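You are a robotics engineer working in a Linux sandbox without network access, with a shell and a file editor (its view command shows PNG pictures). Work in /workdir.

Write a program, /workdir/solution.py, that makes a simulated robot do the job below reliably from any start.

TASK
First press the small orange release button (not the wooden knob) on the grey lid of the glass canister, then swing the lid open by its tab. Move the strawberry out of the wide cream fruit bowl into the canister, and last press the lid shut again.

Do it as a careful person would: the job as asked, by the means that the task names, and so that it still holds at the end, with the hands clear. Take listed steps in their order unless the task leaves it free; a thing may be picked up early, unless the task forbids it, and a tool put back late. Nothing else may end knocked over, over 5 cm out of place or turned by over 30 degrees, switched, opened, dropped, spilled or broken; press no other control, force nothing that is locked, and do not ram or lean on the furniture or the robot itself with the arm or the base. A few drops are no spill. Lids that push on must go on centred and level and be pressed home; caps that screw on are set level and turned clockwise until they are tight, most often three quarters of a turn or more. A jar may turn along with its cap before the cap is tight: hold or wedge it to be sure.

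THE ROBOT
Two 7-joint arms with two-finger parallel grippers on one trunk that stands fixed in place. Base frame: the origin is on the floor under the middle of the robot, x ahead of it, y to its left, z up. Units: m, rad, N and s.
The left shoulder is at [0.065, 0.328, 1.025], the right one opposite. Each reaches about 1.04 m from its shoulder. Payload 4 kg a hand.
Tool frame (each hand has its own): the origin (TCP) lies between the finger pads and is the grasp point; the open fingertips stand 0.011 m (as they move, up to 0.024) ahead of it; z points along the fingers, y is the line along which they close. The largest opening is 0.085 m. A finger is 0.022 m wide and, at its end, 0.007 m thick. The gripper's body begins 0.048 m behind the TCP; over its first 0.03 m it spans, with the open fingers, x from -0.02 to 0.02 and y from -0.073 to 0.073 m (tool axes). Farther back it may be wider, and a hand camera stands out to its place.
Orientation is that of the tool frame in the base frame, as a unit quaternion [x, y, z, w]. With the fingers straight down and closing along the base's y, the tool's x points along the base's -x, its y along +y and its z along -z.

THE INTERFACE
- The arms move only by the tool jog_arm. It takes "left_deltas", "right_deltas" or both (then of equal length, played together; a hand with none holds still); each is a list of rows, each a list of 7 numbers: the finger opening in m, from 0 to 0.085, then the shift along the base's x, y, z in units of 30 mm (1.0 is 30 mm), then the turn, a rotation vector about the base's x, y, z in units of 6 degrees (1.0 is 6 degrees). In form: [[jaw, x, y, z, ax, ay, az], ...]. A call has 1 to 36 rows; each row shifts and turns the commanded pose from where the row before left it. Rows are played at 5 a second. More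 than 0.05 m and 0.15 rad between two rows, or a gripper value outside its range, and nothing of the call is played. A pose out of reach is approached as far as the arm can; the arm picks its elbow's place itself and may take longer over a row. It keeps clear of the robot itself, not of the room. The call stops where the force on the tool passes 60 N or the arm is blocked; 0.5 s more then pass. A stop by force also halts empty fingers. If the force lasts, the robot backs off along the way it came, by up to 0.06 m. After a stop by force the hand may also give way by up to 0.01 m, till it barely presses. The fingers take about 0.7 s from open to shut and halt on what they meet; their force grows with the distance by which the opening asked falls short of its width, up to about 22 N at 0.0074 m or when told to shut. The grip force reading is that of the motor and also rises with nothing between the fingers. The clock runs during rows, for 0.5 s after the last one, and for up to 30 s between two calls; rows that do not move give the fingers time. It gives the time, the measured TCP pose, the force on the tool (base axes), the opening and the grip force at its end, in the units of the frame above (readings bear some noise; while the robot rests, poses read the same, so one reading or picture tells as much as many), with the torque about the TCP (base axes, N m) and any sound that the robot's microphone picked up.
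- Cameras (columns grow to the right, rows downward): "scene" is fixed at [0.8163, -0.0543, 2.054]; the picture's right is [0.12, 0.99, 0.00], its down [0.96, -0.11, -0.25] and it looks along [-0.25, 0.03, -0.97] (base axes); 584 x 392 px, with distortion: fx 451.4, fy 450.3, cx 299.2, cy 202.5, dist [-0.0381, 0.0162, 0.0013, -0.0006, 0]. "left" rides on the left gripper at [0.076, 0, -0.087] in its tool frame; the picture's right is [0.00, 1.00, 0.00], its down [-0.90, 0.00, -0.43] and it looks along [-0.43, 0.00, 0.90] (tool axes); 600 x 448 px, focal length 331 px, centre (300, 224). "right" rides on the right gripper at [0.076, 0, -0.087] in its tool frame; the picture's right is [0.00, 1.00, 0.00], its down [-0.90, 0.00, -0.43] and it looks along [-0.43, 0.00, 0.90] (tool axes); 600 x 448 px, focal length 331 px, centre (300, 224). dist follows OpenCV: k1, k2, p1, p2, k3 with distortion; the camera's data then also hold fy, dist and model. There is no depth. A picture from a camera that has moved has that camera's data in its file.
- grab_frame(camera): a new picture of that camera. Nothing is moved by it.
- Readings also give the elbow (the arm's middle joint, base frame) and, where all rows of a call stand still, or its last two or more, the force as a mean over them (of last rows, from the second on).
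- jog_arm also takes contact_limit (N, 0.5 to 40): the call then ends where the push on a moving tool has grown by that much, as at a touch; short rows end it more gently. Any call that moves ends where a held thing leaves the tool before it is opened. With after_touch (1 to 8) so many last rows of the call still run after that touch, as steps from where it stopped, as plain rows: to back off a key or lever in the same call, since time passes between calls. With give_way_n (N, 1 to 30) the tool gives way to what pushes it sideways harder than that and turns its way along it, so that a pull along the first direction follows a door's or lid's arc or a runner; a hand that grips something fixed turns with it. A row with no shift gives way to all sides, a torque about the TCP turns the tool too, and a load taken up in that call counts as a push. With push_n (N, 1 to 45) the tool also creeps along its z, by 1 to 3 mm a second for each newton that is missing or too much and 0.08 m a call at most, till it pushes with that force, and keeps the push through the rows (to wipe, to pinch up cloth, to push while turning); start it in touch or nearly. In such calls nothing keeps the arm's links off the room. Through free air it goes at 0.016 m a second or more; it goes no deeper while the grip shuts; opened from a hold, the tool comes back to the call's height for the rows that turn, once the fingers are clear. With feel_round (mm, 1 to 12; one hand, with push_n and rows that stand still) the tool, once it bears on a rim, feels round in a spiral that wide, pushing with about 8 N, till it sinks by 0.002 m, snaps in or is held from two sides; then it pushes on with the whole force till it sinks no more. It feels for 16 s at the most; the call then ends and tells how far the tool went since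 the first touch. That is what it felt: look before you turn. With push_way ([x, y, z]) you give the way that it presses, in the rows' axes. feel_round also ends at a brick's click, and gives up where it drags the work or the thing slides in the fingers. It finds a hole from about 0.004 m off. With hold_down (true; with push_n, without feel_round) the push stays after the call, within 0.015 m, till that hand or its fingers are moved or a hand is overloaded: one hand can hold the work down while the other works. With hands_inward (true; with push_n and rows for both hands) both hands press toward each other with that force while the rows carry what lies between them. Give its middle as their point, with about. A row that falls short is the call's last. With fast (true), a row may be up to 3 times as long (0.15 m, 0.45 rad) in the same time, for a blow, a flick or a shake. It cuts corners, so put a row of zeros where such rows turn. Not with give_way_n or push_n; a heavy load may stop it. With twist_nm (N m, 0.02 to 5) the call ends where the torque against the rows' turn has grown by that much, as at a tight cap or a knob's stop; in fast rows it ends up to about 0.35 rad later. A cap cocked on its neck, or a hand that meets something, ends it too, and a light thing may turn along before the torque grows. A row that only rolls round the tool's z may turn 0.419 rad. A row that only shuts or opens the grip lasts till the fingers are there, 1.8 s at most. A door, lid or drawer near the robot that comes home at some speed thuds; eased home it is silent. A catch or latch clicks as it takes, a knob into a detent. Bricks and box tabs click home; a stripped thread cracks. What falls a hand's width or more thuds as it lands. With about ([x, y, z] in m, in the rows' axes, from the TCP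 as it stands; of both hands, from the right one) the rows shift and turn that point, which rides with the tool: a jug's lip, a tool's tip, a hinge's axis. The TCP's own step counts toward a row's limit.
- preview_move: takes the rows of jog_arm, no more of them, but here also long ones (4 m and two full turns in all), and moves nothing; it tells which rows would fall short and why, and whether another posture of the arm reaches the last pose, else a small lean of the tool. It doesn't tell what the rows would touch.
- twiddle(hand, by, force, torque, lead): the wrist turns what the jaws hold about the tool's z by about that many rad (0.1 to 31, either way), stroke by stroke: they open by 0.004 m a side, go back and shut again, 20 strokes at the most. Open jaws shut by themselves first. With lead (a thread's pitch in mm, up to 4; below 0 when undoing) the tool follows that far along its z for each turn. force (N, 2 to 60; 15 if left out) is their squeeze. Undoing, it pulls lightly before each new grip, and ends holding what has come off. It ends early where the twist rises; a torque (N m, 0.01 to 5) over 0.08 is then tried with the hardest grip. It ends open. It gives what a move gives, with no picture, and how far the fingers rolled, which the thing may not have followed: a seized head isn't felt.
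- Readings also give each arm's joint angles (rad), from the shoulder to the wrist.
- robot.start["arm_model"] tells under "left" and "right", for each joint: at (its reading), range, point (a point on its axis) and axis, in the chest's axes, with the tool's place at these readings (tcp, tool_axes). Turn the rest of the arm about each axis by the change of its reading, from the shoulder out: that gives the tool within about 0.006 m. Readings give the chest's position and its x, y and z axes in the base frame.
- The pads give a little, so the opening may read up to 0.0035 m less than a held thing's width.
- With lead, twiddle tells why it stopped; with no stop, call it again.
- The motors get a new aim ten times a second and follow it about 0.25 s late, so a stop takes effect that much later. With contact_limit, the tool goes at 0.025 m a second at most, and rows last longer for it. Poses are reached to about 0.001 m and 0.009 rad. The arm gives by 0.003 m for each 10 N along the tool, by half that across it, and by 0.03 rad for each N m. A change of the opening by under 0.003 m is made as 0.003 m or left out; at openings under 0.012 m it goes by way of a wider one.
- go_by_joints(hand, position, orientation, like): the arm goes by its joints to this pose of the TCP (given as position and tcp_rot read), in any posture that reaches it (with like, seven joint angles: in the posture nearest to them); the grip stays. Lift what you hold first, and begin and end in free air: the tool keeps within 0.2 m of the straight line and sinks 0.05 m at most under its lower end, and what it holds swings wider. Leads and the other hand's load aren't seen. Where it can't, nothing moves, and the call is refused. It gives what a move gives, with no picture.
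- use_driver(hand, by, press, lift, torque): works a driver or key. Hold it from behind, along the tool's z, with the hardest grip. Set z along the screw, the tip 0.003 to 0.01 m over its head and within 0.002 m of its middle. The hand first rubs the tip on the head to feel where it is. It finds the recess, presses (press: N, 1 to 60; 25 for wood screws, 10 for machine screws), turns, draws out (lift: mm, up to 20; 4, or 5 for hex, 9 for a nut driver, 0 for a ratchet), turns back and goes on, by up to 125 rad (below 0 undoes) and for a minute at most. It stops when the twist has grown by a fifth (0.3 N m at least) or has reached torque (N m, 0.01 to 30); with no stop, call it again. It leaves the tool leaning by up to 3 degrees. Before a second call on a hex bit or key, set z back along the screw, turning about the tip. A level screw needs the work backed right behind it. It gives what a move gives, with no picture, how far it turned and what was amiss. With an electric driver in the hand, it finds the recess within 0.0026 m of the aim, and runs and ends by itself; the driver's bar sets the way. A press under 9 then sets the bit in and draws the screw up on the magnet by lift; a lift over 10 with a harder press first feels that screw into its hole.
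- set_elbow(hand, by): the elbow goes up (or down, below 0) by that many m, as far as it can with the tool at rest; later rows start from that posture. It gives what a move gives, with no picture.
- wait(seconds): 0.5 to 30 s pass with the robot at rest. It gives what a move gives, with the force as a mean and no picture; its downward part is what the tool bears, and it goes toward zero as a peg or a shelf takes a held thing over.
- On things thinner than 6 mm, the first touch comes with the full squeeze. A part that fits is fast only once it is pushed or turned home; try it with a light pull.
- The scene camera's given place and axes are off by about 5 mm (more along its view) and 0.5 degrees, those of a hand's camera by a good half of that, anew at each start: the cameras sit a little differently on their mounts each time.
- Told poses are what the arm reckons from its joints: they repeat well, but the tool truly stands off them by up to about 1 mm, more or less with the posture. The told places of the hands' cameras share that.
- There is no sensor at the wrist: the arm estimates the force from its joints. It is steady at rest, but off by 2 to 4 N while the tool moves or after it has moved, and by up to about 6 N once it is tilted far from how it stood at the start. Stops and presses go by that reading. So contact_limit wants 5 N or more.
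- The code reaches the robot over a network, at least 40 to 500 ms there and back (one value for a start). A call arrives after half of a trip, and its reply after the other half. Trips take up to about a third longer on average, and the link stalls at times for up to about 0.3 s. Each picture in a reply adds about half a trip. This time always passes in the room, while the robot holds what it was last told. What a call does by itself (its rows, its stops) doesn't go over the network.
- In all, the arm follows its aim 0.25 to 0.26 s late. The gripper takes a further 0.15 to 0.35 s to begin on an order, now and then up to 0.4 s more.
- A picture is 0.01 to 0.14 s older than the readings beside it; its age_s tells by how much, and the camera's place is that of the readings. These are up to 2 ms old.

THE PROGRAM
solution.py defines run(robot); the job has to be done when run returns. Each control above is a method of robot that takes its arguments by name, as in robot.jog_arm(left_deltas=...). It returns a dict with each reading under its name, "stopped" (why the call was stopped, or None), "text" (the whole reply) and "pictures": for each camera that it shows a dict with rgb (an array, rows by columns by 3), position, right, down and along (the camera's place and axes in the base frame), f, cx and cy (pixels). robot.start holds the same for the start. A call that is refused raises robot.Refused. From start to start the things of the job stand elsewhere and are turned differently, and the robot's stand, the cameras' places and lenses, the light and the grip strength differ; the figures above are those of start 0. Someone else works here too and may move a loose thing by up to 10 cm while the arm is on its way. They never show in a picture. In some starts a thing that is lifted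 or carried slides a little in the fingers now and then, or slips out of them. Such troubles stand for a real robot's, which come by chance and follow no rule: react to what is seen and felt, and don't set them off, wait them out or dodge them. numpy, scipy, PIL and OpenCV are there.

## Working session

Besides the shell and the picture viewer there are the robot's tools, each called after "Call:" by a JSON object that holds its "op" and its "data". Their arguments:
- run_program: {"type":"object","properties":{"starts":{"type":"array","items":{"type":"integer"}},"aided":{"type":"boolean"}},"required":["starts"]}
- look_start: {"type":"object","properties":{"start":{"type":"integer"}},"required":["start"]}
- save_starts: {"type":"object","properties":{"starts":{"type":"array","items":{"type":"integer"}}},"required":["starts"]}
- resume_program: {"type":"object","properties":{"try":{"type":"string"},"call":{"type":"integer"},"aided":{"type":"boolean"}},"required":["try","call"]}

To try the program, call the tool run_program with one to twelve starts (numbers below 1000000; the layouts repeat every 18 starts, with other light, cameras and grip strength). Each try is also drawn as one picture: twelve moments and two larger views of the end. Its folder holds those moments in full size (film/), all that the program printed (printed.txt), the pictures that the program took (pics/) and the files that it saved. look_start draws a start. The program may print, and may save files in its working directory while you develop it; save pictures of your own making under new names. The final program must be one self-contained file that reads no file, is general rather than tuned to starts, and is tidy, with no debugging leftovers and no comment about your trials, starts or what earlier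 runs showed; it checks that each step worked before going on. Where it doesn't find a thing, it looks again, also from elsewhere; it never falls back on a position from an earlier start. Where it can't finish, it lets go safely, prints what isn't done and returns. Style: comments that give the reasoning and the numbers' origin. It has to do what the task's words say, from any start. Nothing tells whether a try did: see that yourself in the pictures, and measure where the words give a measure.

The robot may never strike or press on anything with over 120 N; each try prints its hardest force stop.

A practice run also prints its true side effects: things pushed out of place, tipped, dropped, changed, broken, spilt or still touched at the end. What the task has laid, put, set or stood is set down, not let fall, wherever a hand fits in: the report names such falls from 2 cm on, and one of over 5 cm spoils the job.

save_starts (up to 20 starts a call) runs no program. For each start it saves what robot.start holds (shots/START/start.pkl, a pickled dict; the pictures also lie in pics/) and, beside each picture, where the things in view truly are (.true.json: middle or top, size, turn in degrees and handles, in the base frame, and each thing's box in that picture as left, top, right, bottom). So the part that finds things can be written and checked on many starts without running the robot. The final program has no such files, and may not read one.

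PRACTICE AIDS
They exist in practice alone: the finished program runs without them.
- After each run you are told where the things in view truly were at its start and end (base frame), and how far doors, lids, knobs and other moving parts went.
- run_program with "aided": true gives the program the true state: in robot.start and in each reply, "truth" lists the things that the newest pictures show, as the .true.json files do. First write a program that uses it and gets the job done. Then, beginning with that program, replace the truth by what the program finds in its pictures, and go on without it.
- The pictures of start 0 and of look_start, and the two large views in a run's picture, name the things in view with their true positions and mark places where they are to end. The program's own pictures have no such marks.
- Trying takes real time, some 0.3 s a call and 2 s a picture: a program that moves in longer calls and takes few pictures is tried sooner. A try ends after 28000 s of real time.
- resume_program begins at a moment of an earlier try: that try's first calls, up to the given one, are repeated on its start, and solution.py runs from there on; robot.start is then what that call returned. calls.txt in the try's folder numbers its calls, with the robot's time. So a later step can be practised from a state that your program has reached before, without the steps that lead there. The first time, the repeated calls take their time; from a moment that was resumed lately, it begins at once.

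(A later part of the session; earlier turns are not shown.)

```bash
cd /workdir && ls && ls dev src runs shots | head -120 && cat dev/build.sh && cat src/a_base.py src/b_chain.py src/c_world.py
```

```text
__pycache__
dev
pics
runs
shots
solution.py
src
start0
dev:
aided.py
build.sh
e1.py
e2.py
e3.py
e4.py
e5.py
e6.py
e7.py
e8.py
e9.py
geo.py
kin.py
lib.py
m0.png
m1.png
mont.py
off.py
ov.py
start.py
t.py
t2.py
tab.py
unl.py
wire.py
z.png

runs:
002_start0
003_start0
004_start0
005_start0
006_start0
007_start0
008_start0
009_start0
010_start0
011_start0
012_start0
015_start0
016_start1
016_start2
017_start10
017_start3
017_start4
017_start5
017_start6
017_start7
017_start8
017_start9
018_start10
018_start11
018_start15
018_start17
018_start3
018_start6

shots:
0
1
10
100
101
102
103
104
105
106
107
108
109
11
110
111
112
113
114
115
116
117
118
119
12
120
121
122
123
124
125
126
127
128
129
13
130
131
132
133
134
135
136
137
138
139
14
15
16
17
2
3
4
5
6
7
8
9

src:
a_base.py
#!/bin/bash
cd /workdir
if [ "$1" = aided ]; then cat src/a_base.py src/b_chain.py src/c_world.py dev/aided.py src/e_arm.py src/f_plan.py src/g_job.py > solution.py; fi
python3 -m py_compile solution.py && wc -l solution.py
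from types import SimpleNamespace

import cv2
import numpy as np
from scipy import ndimage, optimize
from scipy.spatial.transform import Rotation

UP = np.array([0.0, 0.0, 1.0])
EX, EY, EZ = np.eye(3)
rad = np.radians


class Trouble(Exception):
    """A step did not work out; the message says what was seen or felt."""


def unit(v):
    v = np.asarray(v, float)
    return v / np.linalg.norm(v, axis=-1, keepdims=True)


def turn(axis, angle):
    """Rotation matrices about one axis, for one angle or an array of them."""
    k = np.cross(np.eye(3), axis)
    a = np.asarray(angle, float)[..., None, None]
    return np.eye(3) + np.sin(a) * k + (1 - np.cos(a)) * (k @ k)


def apply(rot, v):
    return (rot @ np.asarray(v, float)[..., None])[..., 0]


def flip(rot):
    return np.swapaxes(rot, -1, -2)


def grid(*axes):
    """All combinations of the given values, as one flat array per axis."""
    return [a.ravel() for a in np.meshgrid(*axes, indexing="ij")]


def leaning(heading, lean, roll=0.0):
    """Tool axes: fingers leaning from straight down toward a heading; at roll 0 the camera is on top."""
    return turn(EZ, heading) @ turn(EY, -np.asarray(lean)) @ np.diag([1.0, -1.0, -1.0]) @ turn(EZ, roll)
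class Chain:
    """Kinematics of one arm, from the model that the robot tells at its start."""

    def __init__(self, start, side):
        model = start["arm_model"][side]
        chest, origin = np.array(start["chest axes"]).T, np.array(start["chest position"])
        self.at = np.array(model["at"])
        self.low, self.high = np.array(model["range"]).T
        self.points = np.array(model["point"]) @ chest.T + origin
        self.axes = unit(np.array(model["axis"]) @ chest.T)
        self.tcp = chest @ np.array(model["tcp"]) + origin
        self.tool = Rotation.from_matrix(chest @ np.array(model["tool_axes"]).T).as_matrix()
        # With all joints at zero the arm stands upright and its axes are +-z and +-y in turn.
        tcp, self.upright, points, axes = self.forward(np.zeros(7))
        self.signs = np.sign(axes[:, 1] + axes[:, 2])
        self.shoulder = points[1]
        self.upper, self.fore, self.hand = np.diff([points[1, 2], points[3, 2], points[5, 2], tcp[2]])
        self.outward = np.sign(self.shoulder[1])

    def forward(self, q):
        """TCP, tool axes, joint points and joint axes for joint angles of shape (..., 7)."""
        rot, shift = np.eye(3) + np.zeros(q.shape[:-1] + (3, 3)), np.zeros(q.shape[:-1] + (3,))
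        points, axes = [], []
        for j in range(7):
            points.append(rot @ self.points[j] + shift)
            axes.append(rot @ self.axes[j])
            rot = rot @ turn(self.axes[j], q[..., j] - self.at[j])
            shift = points[-1] - rot @ self.points[j]
        return rot @ self.tcp + shift, rot @ self.tool, np.stack(points, -2), np.stack(axes, -2)

    def inverse(self, position, axes, swivel, wrist):
        """Joint angles and the distance by which they miss the pose.

        swivel turns the elbow outward from its highest place; wrist (+-1) is the way the wrist bends.
        The closed form ignores the joints' sideways offsets (6 mm each), so the aim is corrected twice.
        """
        aim = position
        for _ in range(3):
            reach = aim - self.hand * axes[..., 2] - self.shoulder
            along = unit(reach)
            length = np.clip(np.linalg.norm(reach, axis=-1, keepdims=True), 0.15, self.upper + self.fore - 1e-4)
            ahead = (self.upper ** 2 - self.fore ** 2 + length ** 2) / (2 * length)
            left = unit(np.cross(UP, along))
            s = np.asarray(swivel)[..., None]
            aside = np.cos(s) * np.cross(along, left) + np.sin(s) * self.outward * left
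            elbow = ahead * along + np.sqrt(self.upper ** 2 - ahead ** 2) * aside
            angles, rot = [], np.eye(3)
            for link, way in ((elbow, 1), (length * along - elbow, 1), (axes[..., 2], wrist)):
                x, y, z = np.moveaxis(unit(apply(flip(rot), link)), -1, 0)
                angles += [np.arctan2(way * y, way * x), way * np.arccos(np.clip(z, -1, 1))]
                rot = rot @ turn(EZ, angles[-2]) @ turn(EY, angles[-1])
            rest = flip(rot) @ axes @ self.upright.T
            q = np.stack(angles + [np.arctan2(rest[..., 1, 0], rest[..., 0, 0])], -1) * self.signs
            miss = position - self.forward(q)[0]
            aim = aim + miss
        return q, np.linalg.norm(miss, axis=-1)

    def follow(self, q, position, axes):
        """Postures along poses (..., K), the joints moving as little as they can, as they do in a jog."""
        postures, miss = [], 0.0
        for k in range(position.shape[-2]):
            for _ in range(3):
                tcp, tool, points, pivots = self.forward(q)
                twist = 0.5 * np.cross(flip(tool), flip(axes[..., k, :, :])).sum(-2)
                error = np.concatenate([position[..., k, :] - tcp, self.hand * twist], -1)
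                rates = np.concatenate([np.cross(pivots, tcp[..., None, :] - points), self.hand * pivots], -1)
                step = rates @ np.linalg.solve(flip(rates) @ rates + 1e-4 * np.eye(6), error[..., None])
                q = q + step[..., 0]
            postures.append(q)
            miss = np.maximum(miss, np.linalg.norm(error, axis=-1))
        return np.stack(postures, -2), miss

    def margin(self, q):
        return np.minimum(q - self.low, self.high - q).min(-1)

    def link_balls(self, q):
        """Balls (x, y, z, radius) that fill the arm from the middle of the upper arm to the wrist."""
        points = self.forward(q)[2]
        t = np.linspace(0, 1, 6)[:, None]
        centres = [points[..., [a], :] * (1 - t) + points[..., [b], :] * t for a, b in ((1, 3), (3, 5))]
        centres = np.concatenate(centres, -2)[..., 3:, :]
        return np.concatenate([centres, np.full(centres.shape[:-1] + (1,), 0.06)], -1)


def tip_reach(opening):
    """How far the fingertips stand ahead of the TCP: they swing on 57.5 mm links (11 mm open, 24 mm shut)."""
    return np.sqrt(0.0575 ** 2 - (opening / 2 - 0.0055) ** 2) - 0.033


FINGER_BALLS = 52


def hand_shape(opening):
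    """Balls (x, y, z, radius) that fill the hand, in tool axes; the first FINGER_BALLS are the fingers' ends.

    The sizes are the gripper's data, filled in from pictures of one hand taken by the other.
    """
    half, tip = opening / 2, tip_reach(opening)
    joint = np.array([half + 0.0077, tip - 0.0445])
    swing = np.arctan2(joint[1] + 0.0775, joint[0] - 0.0132) - 0.99
    knuckle = (0.0306 + 0.0317 * np.cos(swing), -0.0835 + 0.0317 * np.sin(swing))
    links = [  # from (y, z), to (y, z), at these x, radius, number
        ((half + 0.0035, tip - 0.0035), (half + 0.0035, tip - 0.034), (-0.0075, 0, 0.0075), 0.004, 6),
        ((half + 0.008, tip - 0.014), (half + 0.010, tip - 0.036), (-0.005, 0.005), 0.006, 4),
        (joint, (0.0132, -0.0775), (-0.013, 0.013), 0.007, 5),
        (joint + (0.018, -0.0065), knuckle, (-0.007, 0.007), 0.007, 8),
        (knuckle, (0.0306, -0.0835), (0,), 0.012, 3),
        ((0.016, -0.088), (0.016, -0.088), (-0.008, 0.008), 0.026, 1),  # palm
        ((0.009, -0.089), (0.006, -0.11), (-0.052,), 0.011, 2),  # cable box
        ((0.012, -0.102), (0.012, -0.102), (0.05, 0.082), 0.028, 1),  # camera
        ((0.025, -0.165), (0.025, -0.2), (0.056,), 0.03, 2),  # housing on the wrist
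    ]
    balls = [(x, s * y, z, r) for a, b, xs, r, n in links for y, z in np.linspace(a, b, n) for x in xs for s in (-1, 1)]
    return np.array(balls + [(0, 0, z, 0.046) for z in np.linspace(-0.11, -0.29, 6)])


def hand_hull(opening):
    """A few large balls round the hand, enough to keep the two arms apart."""
    pairs = [(0, opening / 2, 0, 0.025), (0, 0.032, -0.06, 0.042)]
    single = [(0.075, 0, -0.105, 0.042), (-0.01, 0, -0.11, 0.055), (0.028, 0, -0.18, 0.065), (0, 0, -0.25, 0.05)]
    return np.array([(x, s * y, z, r) for x, y, z, r in pairs for s in (-1, 1)] + single)


def place(balls, position, axes):
    """Balls given in tool axes, for tool poses of any shape."""
    centres = position[..., None, :] + balls[:, :3] @ flip(axes)
    return np.concatenate([centres, np.broadcast_to(balls[:, 3:], centres.shape[:-1] + (1,))], -1)


def ball_gap(these, those):
    """Least gap from each set of balls (..., M, 4) to one other set."""
    a, b = these[..., :3], those[:, :3]
    squares = (a ** 2).sum(-1)[..., None] + (b ** 2).sum(-1) - 2 * a @ b.T
    return (np.sqrt(np.abs(squares)) - those[:, 3] - these[..., 3:]).min((-1, -2))
# The things' own sizes, measured in close pictures. The lid's frame has its origin in the middle of the lid,
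# x toward the tab and z up out of its top. A part is (middle, half sizes, round or not).
LID_PARTS = {
    "disc": ((0, 0, 0), (0.062, 0.062, 0.009), True),
    "tab": ((0.072, 0, 0), (0.012, 0.014, 0.0035), False),
    "hinge": ((-0.063, 0, -0.012), (0.004, 0.015, 0.014), False),
    "display": ((0.0345, -0.008, 0.0093), (0.0085, 0.023, 0.0003), False),
    "button": ((0.024, 0.033, 0.0115), (0.008, 0.008, 0.0025), True),
    "collar": ((-0.016, 0, 0.015), (0.016, 0.016, 0.006), True),
    "rod": ((-0.016, 0, 0.038), (0.007, 0.007, 0.017), True),
    "knob": ((-0.016, 0, 0.0605), (0.021, 0.021, 0.0055), True),
}
HINGE = np.array([-0.067, 0.0, -0.002])
LID_TOP = 0.009
BUTTON_TOP = np.array([0.024, 0.033, 0.014])
GLASS_RADIUS, GLASS_RIM, GLASS_FOOT = 0.057, -0.011, -0.141  # mid wall; heights from the lid's middle
BOTTOM = 0.006  # thickness of the bottoms of the glass and of the bowl
BOWL_WALL = np.array([[0.100, 0.002], [0.152, 0.062]])  # (radius, height) of the wall's foot and rim
BERRY_WIDTH, BERRY_HEIGHT = 0.029, 0.033


def part_distance(points, part):
    middle, half, is_round = part
    x, y, z = np.moveaxis(np.abs(points - middle), -1, 0)
    out = [np.hypot(x, y) - half[0], z - half[2]] if is_round else [x - half[0], y - half[1], z - half[2]]
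    return np.sqrt(sum(np.maximum(d, 0) ** 2 for d in out)) + np.minimum(np.max(out, 0), 0)


def wall_distance(points, centre, wall):
    """Distance to the line between two (radius, height) pairs, turned about an upright axis."""
    d = points - centre
    d = np.stack([np.hypot(d[..., 0], d[..., 1]), d[..., 2]], -1) - wall[0]
    run = wall[1] - wall[0]
    return np.linalg.norm(d - np.clip(d @ run / (run @ run), 0, 1)[..., None] * run, axis=-1)


def lid_frame(centre, yaw, angle):
    """Origin and axes of the lid, swung open by angle on a canister whose shut lid has its middle at centre."""
    body, swing = turn(EZ, yaw), turn(-EY, angle)
    return centre + apply(body, HINGE - swing @ HINGE), body @ swing


class World:
    """What the pictures have told so far."""

    def __init__(self):
        self.centre, self.yaw, self.angle = None, 0.0, 0.0
        self.bowl = None  # x, y of its middle
        self.berry = None

    @property
    def counter(self):
        return self.centre[2] + GLASS_FOOT

    def lid(self, angle=None):
        return lid_frame(self.centre, self.yaw, self.angle if angle is None else angle)

    def gap(self, balls, angle=None, touch=()):
        """Least gap of each set of balls to the things; the fingers' ends may meet those named in touch."""
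        points = balls[..., :3]
        origin, axes = self.lid(angle)
        local = (points - origin[..., None, :]) @ axes
        gaps = {name: part_distance(local, part) for name, part in LID_PARTS.items() if name != "display"}
        glass = np.array([[GLASS_RADIUS, GLASS_FOOT], [GLASS_RADIUS, GLASS_RIM - 0.002]])
        gaps["glass"] = wall_distance(points, self.centre, glass) - 0.002
        gaps["counter"] = points[..., 2] - self.counter - BOTTOM
        if self.bowl is not None:
            gaps["bowl"] = wall_distance(points, np.append(self.bowl, self.counter), BOWL_WALL) - BOTTOM
        for name in touch:
            gaps[name][..., :FINGER_BALLS] = 1.0
        return (np.min(list(gaps.values()), 0) - balls[..., 3]).min(-1)
```

```bash
cd /workdir && cat dev/aided.py src/e_arm.py src/f_plan.py
```

```text
import pickle
np.set_printoptions(precision=3,suppress=True,linewidth=220)
def log(*a):
    out=[]
    for x in a:
        if isinstance(x,dict): x=[l for l in x['text'].split('\n') if not l.startswith(('left_','right_','chest','clock')) and 'joints allow' not in l]
        out.append(x)
    with open('log.txt','a') as f: print(*out,file=f)
class Eyes:
    def __init__(s,robot,arms,world):
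        s.robot,s.arms,s.world=robot,arms,world; s.T={}; s.log=[]; s.absorb(robot.start); s.last=None; pickle.dump({k:v for k,v in robot.start.items() if k!='pictures'},open('start.pkl','wb'))
    def absorb(s,r):
        for t in r.get('truth',[]): s.T[t['name']]=t
    def shot(s,cam,tag):
        r=s.robot.grab_frame(camera=cam); s.absorb(r)
        s.log.append(dict(tag=tag,cam=cam,truth=r['truth'],pic={k:v for k,v in r['pictures'][cam].items() if k!='rgb'},arms={a.side:dict(q=a.q,position=a.position,axes=a.axes,opening=a.opening,jaw=a.jaw) for a in s.arms}))
        pickle.dump(s.log,open('looks.pkl','wb'))
    def state(s,tag):
        lid=s.T['canister lid']; can=s.T['vacuum canister']; b=s.T['hulled strawberry']
        log('   T',tag,'lid',lid['centre'],lid['now'],'can',can['centre'],can['yaw'],can['tilt'],'btn',s.T['canister vent button']['now'],'berry',b['centre'],s.T.get('stoneware fruit bowl',{}).get('centre',''))
    def set_can(s):
        w=s.world; lid=s.T['canister lid']; ax=np.array(lid['axis'])
        u=np.cross(UP,ax); w.yaw=np.arctan2(u[1],u[0]); w.angle=rad(lid['now'])
        w.centre=np.array(lid['centre'])-lid_frame(np.zeros(3),w.yaw,w.angle)[0]
    def find_things(s):
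        w=s.world; s.set_can(); b=s.T['hulled strawberry']
        w.berry=np.array(b['centre']); a=rad(b['yaw']+90); w.bowl=w.berry[:2]+0.06*np.array([np.cos(a),np.sin(a)]); s.state('start')
    def canister(s,swung=False):
        for a in s.arms: s.shot(a.side,'canister')
        s.set_can(); s.state('canister')
    def berry(s):
        a=min(s.arms,key=lambda a:np.linalg.norm(a.position-s.world.berry))
        s.shot('scene','berry'); s.shot(a.side,'berry'); s.world.berry=np.array(s.T['hulled strawberry']['centre']); s.state('berry')
    def peek(s,tag,arm=None):
        s.shot((arm or min(s.arms,key=lambda a:a.jaw)).side,tag); s.state(tag)
OPEN, SHUT = 0.085, 0.0


class Arm:
    """One arm: its latest readings and the calls that move it."""

    def __init__(self, robot, side):
        self.robot, self.side = robot, side
        self.chain = Chain(robot.start, side)
        self.other = None
        self.jaw = OPEN
        self.read(robot.start)

    def read(self, reply):
        self.position = np.array(reply[self.side + "_position"])
        self.axes = Rotation.from_quat(reply[self.side + "_tcp_rot"]).as_matrix()
        self.q = np.array(reply[self.side + "_joint angles"])
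        self.force = np.array(reply[self.side + "_wrist_force"])
        self.opening = reply[self.side + "_gripper_width"]
        self.squeeze = reply[self.side + "_finger_force"]

    def call(self, method, **arguments):
        try:
            reply = getattr(self.robot, method)(**arguments)
        except self.robot.Refused as refusal:
            raise Trouble(f"the {self.side} arm refused a move: {refusal}")
        self.read(reply)
        self.other.read(reply)
        return reply

    def balls(self, q=None):
        """Balls round the whole arm, as it stands or in the postures q."""
        q = self.q if q is None else q
        hand = place(hand_hull(self.jaw), *self.chain.forward(q)[:2])
        return np.concatenate([hand, self.chain.link_balls(q)], -2)

    def jog(self, rows, **options):
        return self.call("jog_arm", **{self.side + "_deltas": rows}, **options)

    def rows(self, positions, axes, step):
        """Jog rows from the first pose through the others, at most step metres and 0.1 rad each."""
        rows = []
        for k in range(1, len(positions)):
            shift = positions[k] - positions[k - 1]
            twist = Rotation.from_matrix(axes[k] @ axes[k - 1].T).as_rotvec()
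            n = int(max(np.linalg.norm(shift) / step, np.linalg.norm(twist) / 0.1)) + 1
            rows += [[self.jaw] + (shift / 0.03 / n).tolist() + (twist / rad(6) / n).tolist()] * n
        return rows

    def trace(self, positions, axes, step=0.012, **options):
        """Move along poses; the first is the one that was last asked of the arm."""
        rows = self.rows(positions, axes, step)
        for first in range(0, len(rows), 36):
            reply = self.jog(rows[first:first + 36], **options)
            if reply["stopped"]:
                raise Trouble(f"the {self.side} hand was stopped: {reply['stopped']}")

    def move(self, position, axes=None, step=0.012, **options):
        """Straight move of an unloaded hand, which therefore stands where it was last asked to."""
        self.trace([self.position, position], [self.axes, self.axes if axes is None else axes], step, **options)
        if np.linalg.norm(self.position - position) > 0.006:
            raise Trouble(f"the {self.side} hand fell short of its aim")

    def shift(self, by, step=0.012):
        self.trace([np.zeros(3), by], [self.axes] * 2, step)

    def grip(self, opening):
        if opening != self.jaw:
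            self.jaw = opening
            self.jog([[opening, 0, 0, 0, 0, 0, 0]] * 2)

    def push_down(self, force, rows, hold=False):
        """Press straight down for some rows (0.2 s each); with hold the push stays afterwards."""
        still = [[self.jaw, 0, 0, 0, 0, 0, 0]] * rows
        return self.jog(still, push_n=force, push_way=[0, 0, -1], hold_down=hold)

    def hop(self, q):
        position, axes = self.chain.forward(q)[:2]
        reply = self.call("go_by_joints", hand=self.side, position=position.tolist(),
                          orientation=Rotation.from_matrix(axes).as_quat().tolist(), like=q.tolist())
        if reply["stopped"]:
            raise Trouble(f"the {self.side} arm was stopped: {reply['stopped']}")
ARM_GAP = 0.02  # kept between the two arms
FREE_GAP = 0.025  # kept to the things on long moves: the postures are followed to about 0.03 rad
JOINT_GAP = 0.12  # kept to the joints' limits, since jogs fall short near them
HOVER = 0.012  # a fingertip stops this far above its spot before it presses
STANDOFF = 0.065  # a last look is taken this far from a touch: the hand's camera then sees the whole lid


def lacking(value, wanted):
    return np.maximum(wanted - value, 0)


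def gap_cost(gap, need):
    """Cost of passing near things: forbidden under need, and 1 for each 5 mm short of need + 10 mm."""
    return np.where(gap < need, np.inf, lacking(gap, need + 0.01) / 0.005)


def best_plan(world, arm, position, axes, cost, avoid=None):
    """The cheapest of N ways through K tool poses that this arm can follow, or None.

    A way is tried with several elbow places and both bends of the wrist. Postures near a joint's limit or far
    from the present one cost extra. avoid holds balls of the other arm.
    """
    chain = arm.chain
    way, swivel, wrist = grid(np.flatnonzero(np.isfinite(cost)), (-0.4, 0.0, 0.4, 0.8), (1, -1))
    q, miss = chain.inverse(position[way, 0], axes[way, 0], swivel, wrist)
    total = cost[way] + 0.4 * np.abs(swivel - 0.2) + 0.15 * np.linalg.norm(q - arm.q, axis=-1)
    usable = np.flatnonzero((miss < 0.002) & (chain.margin(q) > JOINT_GAP))
    usable = usable[np.argsort(total[usable])][:3000]
    way = way[usable]
    postures, miss = chain.follow(q[usable], position[way], axes[way])
    margin = chain.margin(postures).min(-1)
    total = total[usable] + 4 * lacking(margin, 0.5) + 4 * lacking(np.abs(postures[..., 5]).min(-1), 0.25)
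    total[(miss > 0.002) | (margin < JOINT_GAP)] = np.inf
    for i in np.argsort(total)[:np.isfinite(total).sum()]:
        if world.gap(chain.link_balls(postures[i])).min() < FREE_GAP:
            continue
        if avoid is None or ball_gap(arm.balls(postures[i]), avoid).min() > ARM_GAP:
            return SimpleNamespace(arm=arm, way=way[i], q=postures[i], cost=total[i],
                                   position=position[way[i]], axes=axes[way[i]])
    return None


def cheapest(plans, what):
    plans = [plan for plan in plans if plan]
    if not plans:
        raise Trouble(f"no arm can get at {what}")
    return min(plans, key=lambda plan: plan.cost)


def hand_gap(world, opening, position, axes, angle=None, touch=()):
    return world.gap(place(hand_shape(opening), position, axes), angle, touch)


def plan_view(world, arm, target, avoid=None):
    """A pose from which the hand's camera sees target, above the fingers, obliquely and from 0.25 to 0.4 m."""
    heading, lean, roll, back = grid(rad(np.arange(-180, 180, 15)), rad([25, 40, 55, 70]),
                                     rad([-60, -30, 0, 30, 60]), (0.18, 0.23, 0.3))
    axes = leaning(heading, lean, roll)
    position = target - back[:, None] * axes[..., 2]
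    cost = gap_cost(hand_gap(world, OPEN, position, axes), 0.05) + 2 * np.abs(lean - rad(48)) + 0.5 * np.abs(roll) + 6 * back
    # Each arm keeps to its own side, so that the two views differ and the arms leave each other room.
    cost += 5 * lacking(-arm.chain.outward * np.sin(heading), 0.6)
    if avoid is not None:
        cost += gap_cost(ball_gap(place(hand_hull(OPEN), position, axes), avoid) / 5, ARM_GAP / 5)
    return best_plan(world, arm, position[:, None], axes[:, None], cost, avoid)


def plan_press(world, arm, spots, avoid=None, swing=0.0):
    """Shut fingertips come down on one of these spots of the lid, the earlier the better.

    The rest of the hand stays clear of the knob, also when the lid swings up under it.
    """
    spot, heading, lean, roll = grid(np.arange(len(spots)), rad(np.arange(-180, 180, 15)), rad([15, 30, 40, 50, 60, 68]),
                                     rad([-60, -25, 0, 25, 60]))
    axes = leaning(heading, lean, roll)
    # The shut fingers end in a face of 22 x 14 mm, of which the lowest edge or corner does the pressing.
    edge = -np.array([0.011, 0.007, 0.0]) * np.tanh(6 * axes[:, 2]) + tip_reach(SHUT) * EZ
    origin, lid = world.lid()
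    at = origin + np.array(spots)[spot] @ lid.T - apply(axes, edge)
    position = np.stack([at + HOVER * UP - STANDOFF * axes[..., 2], at + HOVER * UP, at], 1)
    touch = ("disc", "hinge", "button")
    gap = np.min([hand_gap(world, SHUT, at, axes, world.angle + swing, touch)]
                 + [hand_gap(world, SHUT, position[:, 1] - back * axes[..., 2], axes, None, touch)
                    for back in (0.0, 0.025, 0.05)], 0)
    cost = gap_cost(gap, 0.003) + 1.5 * np.abs(roll) + 1.5 * np.abs(lean - rad(30)) + 4 * lacking(rad(55), lean) + 0.5 * (spot > 0)
    if avoid is not None:
        cost += gap_cost(ball_gap(place(hand_hull(SHUT), at, axes), avoid) / 3, ARM_GAP / 3)
    plan = best_plan(world, arm, position, np.stack([axes] * 3, 1), cost, avoid)
    if plan:
        plan.anchor = lambda: world.lid()[0] + world.lid()[1] @ spots[spot[plan.way]]
    return plan


# The light canister would tip before its catch lets go, so one hand holds it down while the other lifts the tab.
# It presses near the hinge, where it hardly hinders the lid, and leaves before the knob swings round to it.
HOLD_SPOTS = [(-0.053, 0.0, LID_TOP), (-0.052, 0.01, LID_TOP), (-0.052, -0.01, LID_TOP)]
HELD_SWING = rad(7)

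# The tab is 7 mm thick. The fingers go round it wide apart and then hold it loosely, so that it can slide
# between them and a small error in the hinge's place does not drag the light canister about.
FORK_WIDE, FORK_NARROW = 0.032, 0.014
WIDE_OPEN = rad(97)  # the lid stops at 100 degrees


def fork_poses(world, fork, angles):
    """Tool poses that keep the fork (position and axes in the lid's frame) on the tab at these lid angles."""
    origin, lid = world.lid(np.asarray(angles))
    return origin + apply(lid, fork[0][..., None, :]), lid @ fork[1][..., None, :, :]


def plan_fork(world, arm, end):
    """One finger above the tab and one below, all the way from the lid's present angle to end."""
    slant, side = grid(rad(np.arange(0, 181, 10)), (1, -1))  # the fingers point along y at 0, at the hinge at 90
    along = np.stack([-np.sin(slant), np.cos(slant), 0 * slant], -1)
    closing = side[:, None] * EZ
    axes = np.stack([np.cross(closing, along), closing, along], -1)
    # The pads' nearest corner stays 6 mm off the lid's edge, and their ends reach across the tab.
    tip = np.stack([0.068 + 0.011 * np.abs(np.cos(slant)), 0.016 * np.cos(slant) ** 3, 0 * slant], -1)
    local = tip - tip_reach(FORK_NARROW) * along
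    angles = np.linspace(world.angle, end, 9)
    position, turned = fork_poses(world, (local, axes), angles)
    gap = [hand_gap(world, FORK_NARROW, position, turned, angles, ("tab", "disc", "glass")).min(-1)]
    for k in (0, -1):
        gap += [hand_gap(world, FORK_WIDE, position[:, k] - back * turned[:, k, :, 2], turned[:, k], angles[k],
                         ("tab", "disc", "glass")) for back in np.linspace(0, STANDOFF, 5)]
    away = position - STANDOFF * turned[..., 2]
    position = np.concatenate([away[:, :1], position, away[:, -1:]], 1)
    turned = np.concatenate([turned[:, :1], turned, turned[:, -1:]], 1)
    plan = best_plan(world, arm, position, turned, gap_cost(np.min(gap, 0), 0.004))
    if plan:
        plan.fork, plan.end = (local[plan.way], axes[plan.way]), end
        plan.anchor = lambda: fork_poses(world, plan.fork, [world.angle])[0][0]
    return plan


# The berry is soft (it dents from 7 N on) and gives about 3 N for each mm, so the fingers stop 2 mm into it.
BERRY_WIDE, BERRY_HOLD, BERRY_LOOSE = 0.052, BERRY_WIDTH - 0.002, BERRY_WIDTH + 0.003
BERRY_IN_HAND = np.array([0.0, 0.0, 0.017])  # near the fingertips, to get it as low into the glass as can be


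def plan_pick(world, arm):
    """The pads close level on the berry's sides, with the hand as upright as the reach allows."""
    heading, lean, roll = grid(rad(np.arange(-180, 180, 7.5)), rad(np.arange(5, 56, 2.5)), rad([-20, 0, 20]))
    axes = leaning(heading, lean, roll)
    at = world.berry - apply(axes, BERRY_IN_HAND)
    # A leaning pad's lower corner is lifted till it is 5 mm above what the berry lies on.
    lowest = place(hand_shape(BERRY_HOLD), at, axes)[:, :FINGER_BALLS, 2].min(-1) - 0.005
    raised = lacking(lowest, world.berry[2] - BERRY_HEIGHT / 2 + 0.005)
    at = at + raised[:, None] * UP
    back = unit(UP - axes[..., 2])
    position = np.stack([at + 1.2 * STANDOFF * back, at + 0.03 * back, at], 1)
    gap = hand_gap(world, BERRY_WIDE, position, axes[:, None], None, ("counter",)).min(-1)
    cost = gap_cost(gap, -0.002) + gap_cost(gap + 0.008, 0.006) + 2 * lean + 10 * np.abs(axes[:, 2, 1]) + 200 * raised
    plan = best_plan(world, arm, position, np.stack([axes] * 3, 1), cost)
    if plan:
        plan.anchor = lambda: world.berry.copy()
    return plan


def plan_drop(world, arm):
    """The hand goes as deep into the open glass as it fits: its knuckles are wider than the mouth."""
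    heading, lean, roll = grid(rad(np.arange(-180, 180, 15)), rad([2, 7, 13, 20, 27, 35, 45]),
                               rad(np.arange(-90, 91, 22.5)))
    axes = leaning(heading, lean, roll)
    mouth = world.centre + GLASS_RIM * UP
    miss = arm.chain.inverse(mouth + 0 * axes[..., 2], axes, 0 * lean, 1)[1]
    axes = axes[miss < 0.002]
    depths = np.arange(-0.06, 0.05, 0.004)  # of the TCP, along the fingers, from the middle of the mouth
    path = mouth + depths[:, None] * axes[:, None, :, 2]
    gaps = np.stack([hand_gap(world, BERRY_WIDTH + 0.001, path[:, k], axes) for k in range(len(depths))], 1)
    gaps = np.minimum.accumulate(gaps, axis=1)
    last = np.maximum((gaps > 0.003).sum(1) - 1, 0)
    at = path[np.arange(len(path)), last]
    fall = (at + apply(axes, BERRY_IN_HAND))[:, 2] - BERRY_HEIGHT / 2 - world.counter - BOTTOM
    cost = np.where(depths[last] > 0, fall / 0.004, np.inf) + gap_cost(gaps[:, 5], 0.012)
    plan = best_plan(world, arm, np.stack([path[:, 0], path[:, 7], at], 1), np.stack([axes] * 3, 1), cost)
    if plan:
        plan.anchor = lambda: world.centre.copy()
    return plan


def plan_opening(world, arms):
    """Plans for the hand that lifts the tab and for the one that holds the canister down.

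    Where the arms would cross, one that cannot swing the lid all the way only lifts it off its catch.
    """
    pairs = []
    for end, detour in ((WIDE_OPEN, 0.0), (HELD_SWING, 2.0)):
        for arm in arms:
            fork = plan_fork(world, arm, end)
            if fork:
                busy = fork.q[:3] if end == WIDE_OPEN else fork.q[[0, 1, -2]]
                hold = plan_press(world, arm.other, HOLD_SPOTS, arm.balls(busy).reshape(-1, 4), rad(5))
                if hold:
                    pairs.append(SimpleNamespace(fork=fork, hold=hold, cost=fork.cost + hold.cost + detour))
    return cheapest(pairs, "the tab while the other holds the canister")


def plan_route(world, arm, goal):
    """Postures that lead to goal in straight runs of the joints, clear of the things and of the robot."""
    chain, other = arm.chain, arm.other.balls()

    def room(q):
        hand = place(hand_shape(arm.jaw), *chain.forward(q)[:2])
        x, y, z = np.moveaxis(hand[..., :3], -1, 0)
        # The hand stays ahead of the trunk and near the robot, where the room is known to be free.
        inside = np.min([x - 0.15, 0.75 - np.abs(y), 1.8 - z], 0).min(-1)
        return np.min([world.gap(hand), world.gap(chain.link_balls(q)), ball_gap(arm.balls(q), other), inside], 0)

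    ends = room(np.array([arm.q, goal]))

    def need(q):
        # Close to its ends a way may have as little room as they have themselves.
        near = [gap - 0.003 + 0.05 * np.abs(q - end).max(-1) for gap, end in zip(ends, (arm.q, goal))]
        return np.minimum(np.min(near, 0), FREE_GAP)

    def free(a, b):
        q = np.linspace(a, b, int(np.abs(b - a).max() / 0.04) + 2)
        return (room(q) > need(q)).all()

    if free(arm.q, goal):
        return [goal]
    random = np.random.default_rng(0)
    leaving, arriving = [], []
    for spread in (0.15, 0.3, 0.5, 0.8):
        vias = arm.q + random.random((300, 1)) * (goal - arm.q) + random.normal(0, spread, (300, 7))
        vias = vias[(chain.margin(vias) > JOINT_GAP) & (room(vias) > 2 * FREE_GAP)]
        length = np.linalg.norm(vias - arm.q, axis=1) + np.linalg.norm(vias - goal, axis=1)
        for via in vias[np.argsort(length)][:50]:
            out, on = free(arm.q, via), free(via, goal)
            if out and on:
                return [via, goal]
            leaving += [via] * int(out)
            arriving += [via] * int(on)
    for first in leaving[:15]:
        for second in arriving[:15]:
            if free(first, second):
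                return [first, second, goal]
    raise Trouble(f"the {arm.side} arm has no free way")
```

```bash
cd /workdir && cat src/g_job.py dev/off.py dev/unl.py dev/mont.py
```

```text
SAME_PLACE = 0.015  # a plan is shifted along with its thing up to this far, and made anew beyond
SHUT_SPOTS = [(0.048, 0.0, LID_TOP), (0.042, -0.02, LID_TOP)]  # over the catch, inside the glass's foot
ON_CATCH = rad(3)  # an unlatched lid rests on its catch at this angle


class Job:
    def __init__(self, robot):
        self.world = World()
        self.arms = Arm(robot, "left"), Arm(robot, "right")
        self.arms[0].other, self.arms[1].other = self.arms[::-1]
        self.eyes = Eyes(robot, self.arms, self.world)

    # ---- getting about

    def travel(self, arm, goal):
        """Short hops keep the arm on the straight joint runs that were checked."""
        for via in plan_route(self.world, arm, goal):
            hops = int(np.abs(via - arm.q).max() / 0.6) + 1
            for q in np.linspace(arm.q, via, hops + 1)[1:]:
                arm.hop(q)

    def watch(self, arm, target, avoid=np.zeros((0, 4))):
        plan = plan_view(self.world, arm, target, np.vstack([avoid, arm.other.balls()]))
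        self.travel(arm, cheapest([plan], "a view").q[0])
        arm.grip(OPEN)

    def go(self, plan, opening):
        """To a plan's first pose, while the other hand keeps out of the way with its camera on the canister."""
        arm, other = plan.arm, plan.arm.other
        busy = arm.balls(plan.q).reshape(-1, 4)
        target = self.world.centre + 0.02 * UP
        x, y, z = (target - other.position) @ other.axes
        if np.hypot(x, y) > 0.06 or z < 0.15 or ball_gap(other.balls(), busy) < ARM_GAP:
            self.watch(other, target, busy)
        self.travel(arm, plan.q[0])
        arm.grip(opening)

    def close_in(self, plan, look, stages):
        """Look again from the first poses of a plan. False, with the hand backed off, if the thing has moved."""
        anchor = plan.origin
        for stage in range(stages):
            if stage:
                plan.arm.move(plan.position[stage])
            look()
            drift, anchor = plan.anchor() - anchor, plan.anchor()
            if np.linalg.norm(anchor - plan.origin) > SAME_PLACE:
                plan.arm.move(plan.position[0])
                return False
            plan.position = plan.position + drift
        return True

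    def approach(self, planner, opening, look, stages=2):
        for _ in range(5):
            plan = planner()
            plan.origin = plan.anchor()
            self.go(plan, opening)
            if self.close_in(plan, look, stages):
                return plan
        raise Trouble("what the hand was after kept moving")

    def press(self, plan, force, rows, hold=False):
        """From hovering over a spot: press on it, and tell how far below it the fingertips ended."""
        plan.arm.move(plan.position[-1] + 0.004 * UP, step=0.006)
        F0 = plan.arm.force
        reply = plan.arm.push_down(force, rows, hold)
        log('press', force, 'F', (plan.arm.force - F0) @ self.world.lid()[1], 'off', 1000 * (plan.arm.position - plan.position[-1]) @ self.world.lid()[1], 'z', (plan.arm.axes[:, 2] @ self.world.lid()[1]).round(2), plan.arm.axes[2, 1].round(2), reply)
        return plan.position[-1][2] - plan.arm.position[2]

    def lift_off(self, plan, force):
        """The arm gives under a press, so it rises by a fixed way before its place is read again."""
        plan.arm.shift((0.008 + 0.001 * force) * UP)
        log('lifted', 1000 * (plan.arm.position - plan.position[-1]))
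        plan.arm.move(plan.position[0] + 0.015 * UP, step=0.02)

    def fork_in(self, plan):
        position, axes = fork_poses(self.world, plan.fork, [self.world.angle])
        plan.arm.move(position[0] - 0.045 * axes[0][:, 2], axes[0])
        plan.arm.move(position[0], axes[0], step=0.008)
        plan.arm.grip(FORK_NARROW)

    def swing(self, plan, start, end, step):
        angles = np.linspace(start, end, int(abs(end - start) / step) + 2)
        plan.arm.trace(*fork_poses(self.world, plan.fork, angles))
        self.world.angle = end
        log('swing', np.degrees(end), 'F', plan.arm.force, 'w', plan.arm.opening, plan.arm.squeeze, 'off', 1000 * (plan.arm.position - fork_poses(self.world, plan.fork, [end])[0][0]), 'q', plan.arm.q)

    def fork_out(self, plan):
        plan.arm.grip(FORK_WIDE)
        plan.arm.shift(-STANDOFF * plan.arm.axes[:, 2])

    # ---- the steps

    def survey(self):
        self.eyes.find_things()
        for arm in self.arms:
            self.watch(arm, self.world.centre + 0.02 * UP)
        self.eyes.canister()

    def press_button(self):
        plan = self.approach(lambda: cheapest([plan_press(self.world, arm, [BUTTON_TOP]) for arm in self.arms],
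                                              "the button"), SHUT, self.eyes.canister)
        self.press(plan, 16, 12)
        self.lift_off(plan, 16)

    def unlatch(self, force):
        for _ in range(5):
            pair = plan_opening(self.world, self.arms)
            fork, hold = pair.fork, pair.hold
            hold.origin = hold.anchor()
            self.go(fork, FORK_WIDE)
            hold.arm.grip(SHUT)
            self.travel(hold.arm, hold.q[0])
            if self.close_in(hold, self.eyes.canister, 2):
                break
        self.press(hold, force, 15, hold=True)
        self.eyes.canister()
        self.fork_in(fork)
        log('fork in', fork.arm.force, fork.arm.opening, fork.arm.squeeze, 'spot', (hold.anchor() - self.world.centre) @ self.world.lid()[1])
        for k in range(8):
            self.swing(fork, HELD_SWING * k / 8, HELD_SWING * (k + 1) / 8, rad(1))
        self.eyes.peek('unlatch')
        self.lift_off(hold, force)
        if fork.end == WIDE_OPEN:
            self.watch(hold.arm, self.world.centre + 0.02 * UP, fork.arm.balls(fork.q).reshape(-1, 4))
            self.swing(fork, HELD_SWING, WIDE_OPEN, rad(3))
        else:
            self.swing(fork, HELD_SWING, ON_CATCH, rad(1))
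        self.fork_out(fork)
        self.eyes.canister(swung=True)

    def swing_lid(self, end):
        plan = self.approach(lambda: cheapest([plan_fork(self.world, arm, end) for arm in self.arms], "the tab"),
                             FORK_WIDE, lambda: self.eyes.canister(swung=True), 1)
        self.fork_in(plan)
        if end < self.world.angle:
            self.swing(plan, self.world.angle, rad(12), rad(3))
            self.swing(plan, rad(12), end, rad(1))
        else:
            self.swing(plan, self.world.angle, end, rad(3))
        self.fork_out(plan)
        self.eyes.canister(swung=True)

    def open_lid(self):
        self.unlatch(32)
        if self.world.angle < rad(85):
            self.swing_lid(WIDE_OPEN)

    def plan_carry(self):
        picks = []
        for arm in self.arms:
            pick = plan_pick(self.world, arm)
            drop = pick and plan_drop(self.world, arm)
            if drop:
                pick.cost += drop.cost / 3
                picks.append(pick)
        return cheapest(picks, "the strawberry")

    def move_berry(self):
        self.eyes.berry()
        plan = self.approach(self.plan_carry, BERRY_WIDE, self.eyes.berry)
        arm = plan.arm
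        arm.move(plan.position[-1], step=0.006)
        log('at berry', arm.force, 1000 * (arm.position - plan.position[-1]))
        arm.grip(BERRY_HOLD)
        log('grip', arm.opening, arm.squeeze)
        arm.move(plan.position[0], step=0.01)
        log('lifted', arm.opening, arm.squeeze)
        self.eyes.peek('held', arm)
        plan = self.approach(lambda: cheapest([plan_drop(self.world, arm)], "the canister"), BERRY_HOLD,
                             lambda: self.eyes.canister(swung=True))
        arm.move(plan.position[-1], step=0.005)
        log('in', arm.force, arm.opening, arm.squeeze)
        self.eyes.peek('in', arm)
        arm.grip(BERRY_LOOSE)
        arm.move(plan.position[0], step=0.01)
        self.eyes.berry()

    def shut_lid(self):
        self.swing_lid(ON_CATCH)
        plan = self.approach(lambda: cheapest([plan_press(self.world, arm, SHUT_SPOTS) for arm in self.arms],
                                              "the lid"), SHUT, lambda: self.eyes.canister(swung=True))
        self.press(plan, 30, 15)
        self.lift_off(plan, 30)
        self.eyes.canister(swung=True)


def run(robot):
    job = Job(robot)
    try:
        job.survey()
        job.press_button()
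        job.open_lid()
        #job.move_berry()
        #job.shut_lid()
    except Trouble as trouble:
        print("Not done:", trouble)
import sys,pickle,time,json,glob
for f in ('a_base','b_chain','c_world','e_arm','f_plan'): exec(open(f'/workdir/src/{f}.py').read())
np.set_printoptions(precision=2,suppress=True,linewidth=220)
def truth_world(T):
    w=World(); lid=T['canister lid']; pv=np.array(lid['pivot']); ax=np.array(lid['axis'])
    u=np.cross(UP,ax); w.yaw=np.arctan2(u[1],u[0]); w.angle=rad(lid['now'])
    w.centre=np.array(lid['centre'])-lid_frame(np.zeros(3),w.yaw,w.angle)[0]
    b=T.get('hulled strawberry')
    if b:
        w.berry=np.array(b['centre']); a=rad(b['yaw']+90); w.bowl=w.berry[:2]+0.06*np.array([np.cos(a),np.sin(a)])
    return w
def setup(s):
    st=pickle.load(open(f'/workdir/shots/{s}/start.pkl','rb'))
    T={t['name']:t for t in json.load(open(f'/workdir/shots/{s}/pics/000_scene.true.json'))['things']}
    rb=SimpleNamespace(start=st); L,R=Arm(rb,'left'),Arm(rb,'right'); L.other,R.other=R,L
    return truth_world(T),L,R
import sys,re
for f in sys.argv[1:]:
    L=open(f+'/log.txt').read().split('\n')
    i=[k for k,l in enumerate(L) if l.startswith('fork in')]
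    for i in i:
        num=lambda s:[float(x) for x in re.findall(r'-?\d+\.?\d*(?:e-?\d+)?',s)]
        p=[l for l in L[:i] if l.startswith('press')]
        n=num(L[i]); print(f[5:],'spot',n[-3:-1],'hold',re.sub(r'(\.\d)\d+',r'\1',p[-1][6:]))
        sw=[num(l) for l in L[i+1:i+9] if l.startswith('swing')]
        t=[l for l in L[i:] if 'T unlatch' in l][0]; t0=[l for l in L[:i] if ' T ' in l][-1]; t1=[l for l in L[i:] if 'T canister' in l][0]
        a,b,c=num(t0),num(t),num(t1)
        print('    load',[round(n[2]-s[3]) for s in sw],'sq',[round(s[5]) for s in sw],'angle',b[3],'tilt',a[8],b[8],'moved',[round(1000*(c[k]-a[k])) for k in(4,5)],c[7]-a[7],'open',c[3])
import sys
from PIL import Image, ImageDraw
out=sys.argv[1]; cols=int(sys.argv[2]); sc=float(sys.argv[3]); fs=sys.argv[4:]
ims=[Image.open(f).convert('RGB') for f in fs]
w=int(max(i.width for i in ims)*sc); h=int(max(i.height for i in ims)*sc)
W=Image.new('RGB',(w*cols,h*((len(ims)+cols-1)//cols)))
for k,(im,f) in enumerate(zip(ims,fs)):
    im=im.resize((int(im.width*sc),int(im.height*sc)),Image.BICUBIC)
    ImageDraw.Draw(im).text((4,4),f.replace('runs/','').replace('pics/',''),fill=(255,0,255))
    W.paste(im,((k%cols)*w,(k//cols)*h))
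W.save(out)
```

View /workdir/start0/pics/000_scene.png

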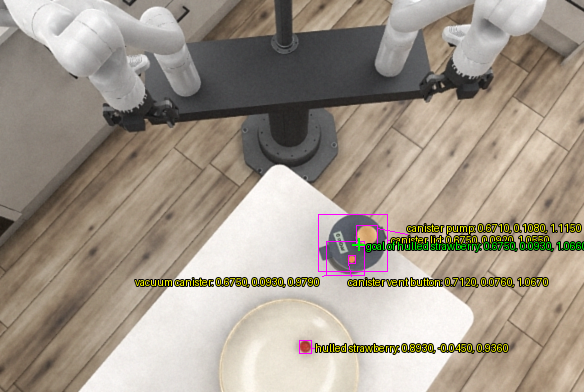

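```bash
cd /workdir && python3 dev/mont.py /tmp/m.png 4 0.8 $(for s in 1 2 3 4 5 6 7 8 9 10 11 12 13 14 15 16; do echo shots/$s/pics/000_scene.png; done); ls runs/017_start3 runs/017_start3/pics; cat shots/3/pics/000_scene.true.json; cat shots/3/pics/000_scene.json
```

```text
runs/017_start3:
calls.txt
film
film.png
log.txt
looks.pkl
pics
printed.txt
solution.py
start.pkl

runs/017_start3/pics:
000_left.json
000_left.png
000_right.json
000_right.png
000_scene.json
000_scene.png
010_left.json
010_left.png
011_right.json
011_right.png
016_left.json
016_left.png
017_right.json
017_right.png
019_left.json
019_left.png
020_right.json
020_right.png
048_left.json
048_left.png
050_right.json
050_right.png
052_left.json
052_left.png
053_right.json
053_right.png
057_left.json
057_left.png
058_right.json
058_right.png
072_right.json
072_right.png
087_left.json
087_left.png
088_right.json
088_right.png
089_scene.json
089_scene.png
090_left.json
090_left.png
107_scene.json
107_scene.png
108_right.json
108_right.png
110_scene.json
110_scene.png
111_right.json
111_right.png
115_right.json
115_right.png
121_left.json
121_left.png
122_right.json
122_right.png
125_left.json
125_left.png
126_right.json
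126_right.png
128_right.json
128_right.png
131_scene.json
131_scene.png
132_right.json
132_right.png
147_left.json
147_left.png
148_right.json
148_right.png
158_left.json
158_left.png
159_right.json
159_right.png
170_left.json
170_left.png
171_right.json
171_right.png
173_left.json
173_left.png
174_right.json
174_right.png
180_left.json
180_left.png
181_right.json
181_right.png
{"time_s": 0.0, "things": [{"name": "canister vent button", "centre": [0.627, -0.124, 1.067], "handles": [[0.627, -0.124, 1.069]], "moves": "slides", "axis": [0.0, 0.0, -1.0], "now": -0.0, "shut_open": [0.0, 0.003], "box": [347, 207, 355, 215]}, {"name": "canister lid", "centre": [0.601, -0.092, 1.055], "handles": [[0.581, -0.165, 1.055]], "moves": "turns", "axis": [-0.96, 0.27, 0.0], "pivot": [0.62, -0.028, 1.053], "now": -0.0, "shut_open": [0.0, 100.0], "box": [298, 192, 376, 255]}, {"name": "hulled strawberry", "centre": [0.728, 0.163, 0.936], "size": [0.029, 0.029, 0.033], "yaw": -45.0, "tilt": 0, "foot_top_z": [0.92, 0.953], "box": [220, 175, 233, 188]}, {"name": "vacuum canister", "centre": [0.602, -0.091, 0.979], "size": [0.12, 0.118, 0.13], "yaw": -16.0, "tilt": 0, "foot_top_z": [0.914, 1.044], "box": [302, 236, 359, 273]}, {"name": "canister pump", "centre": [0.606, -0.077, 1.115], "handles": [[0.606, -0.077, 1.121]], "moves": "slides", "axis": [0.0, 0.0, -1.0], "now": -0.0, "shut_open": [0.0, 0.028], "box": [315, 197, 338, 219]}]}{"position": [0.197, -0.0775, 2.0008], "right": [0.127, -0.9919, 0.0], "down": [-0.8991, -0.1151, -0.4224], "along": [0.419, 0.0537, -0.9064], "f": 519.7, "cx": 299.2, "cy": 202.5, "fy": 518.4, "dist": [-0.0381, 0.0162, 0.0013, -0.0006, 0], "model": "radial", "age_s": 0.057}
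```

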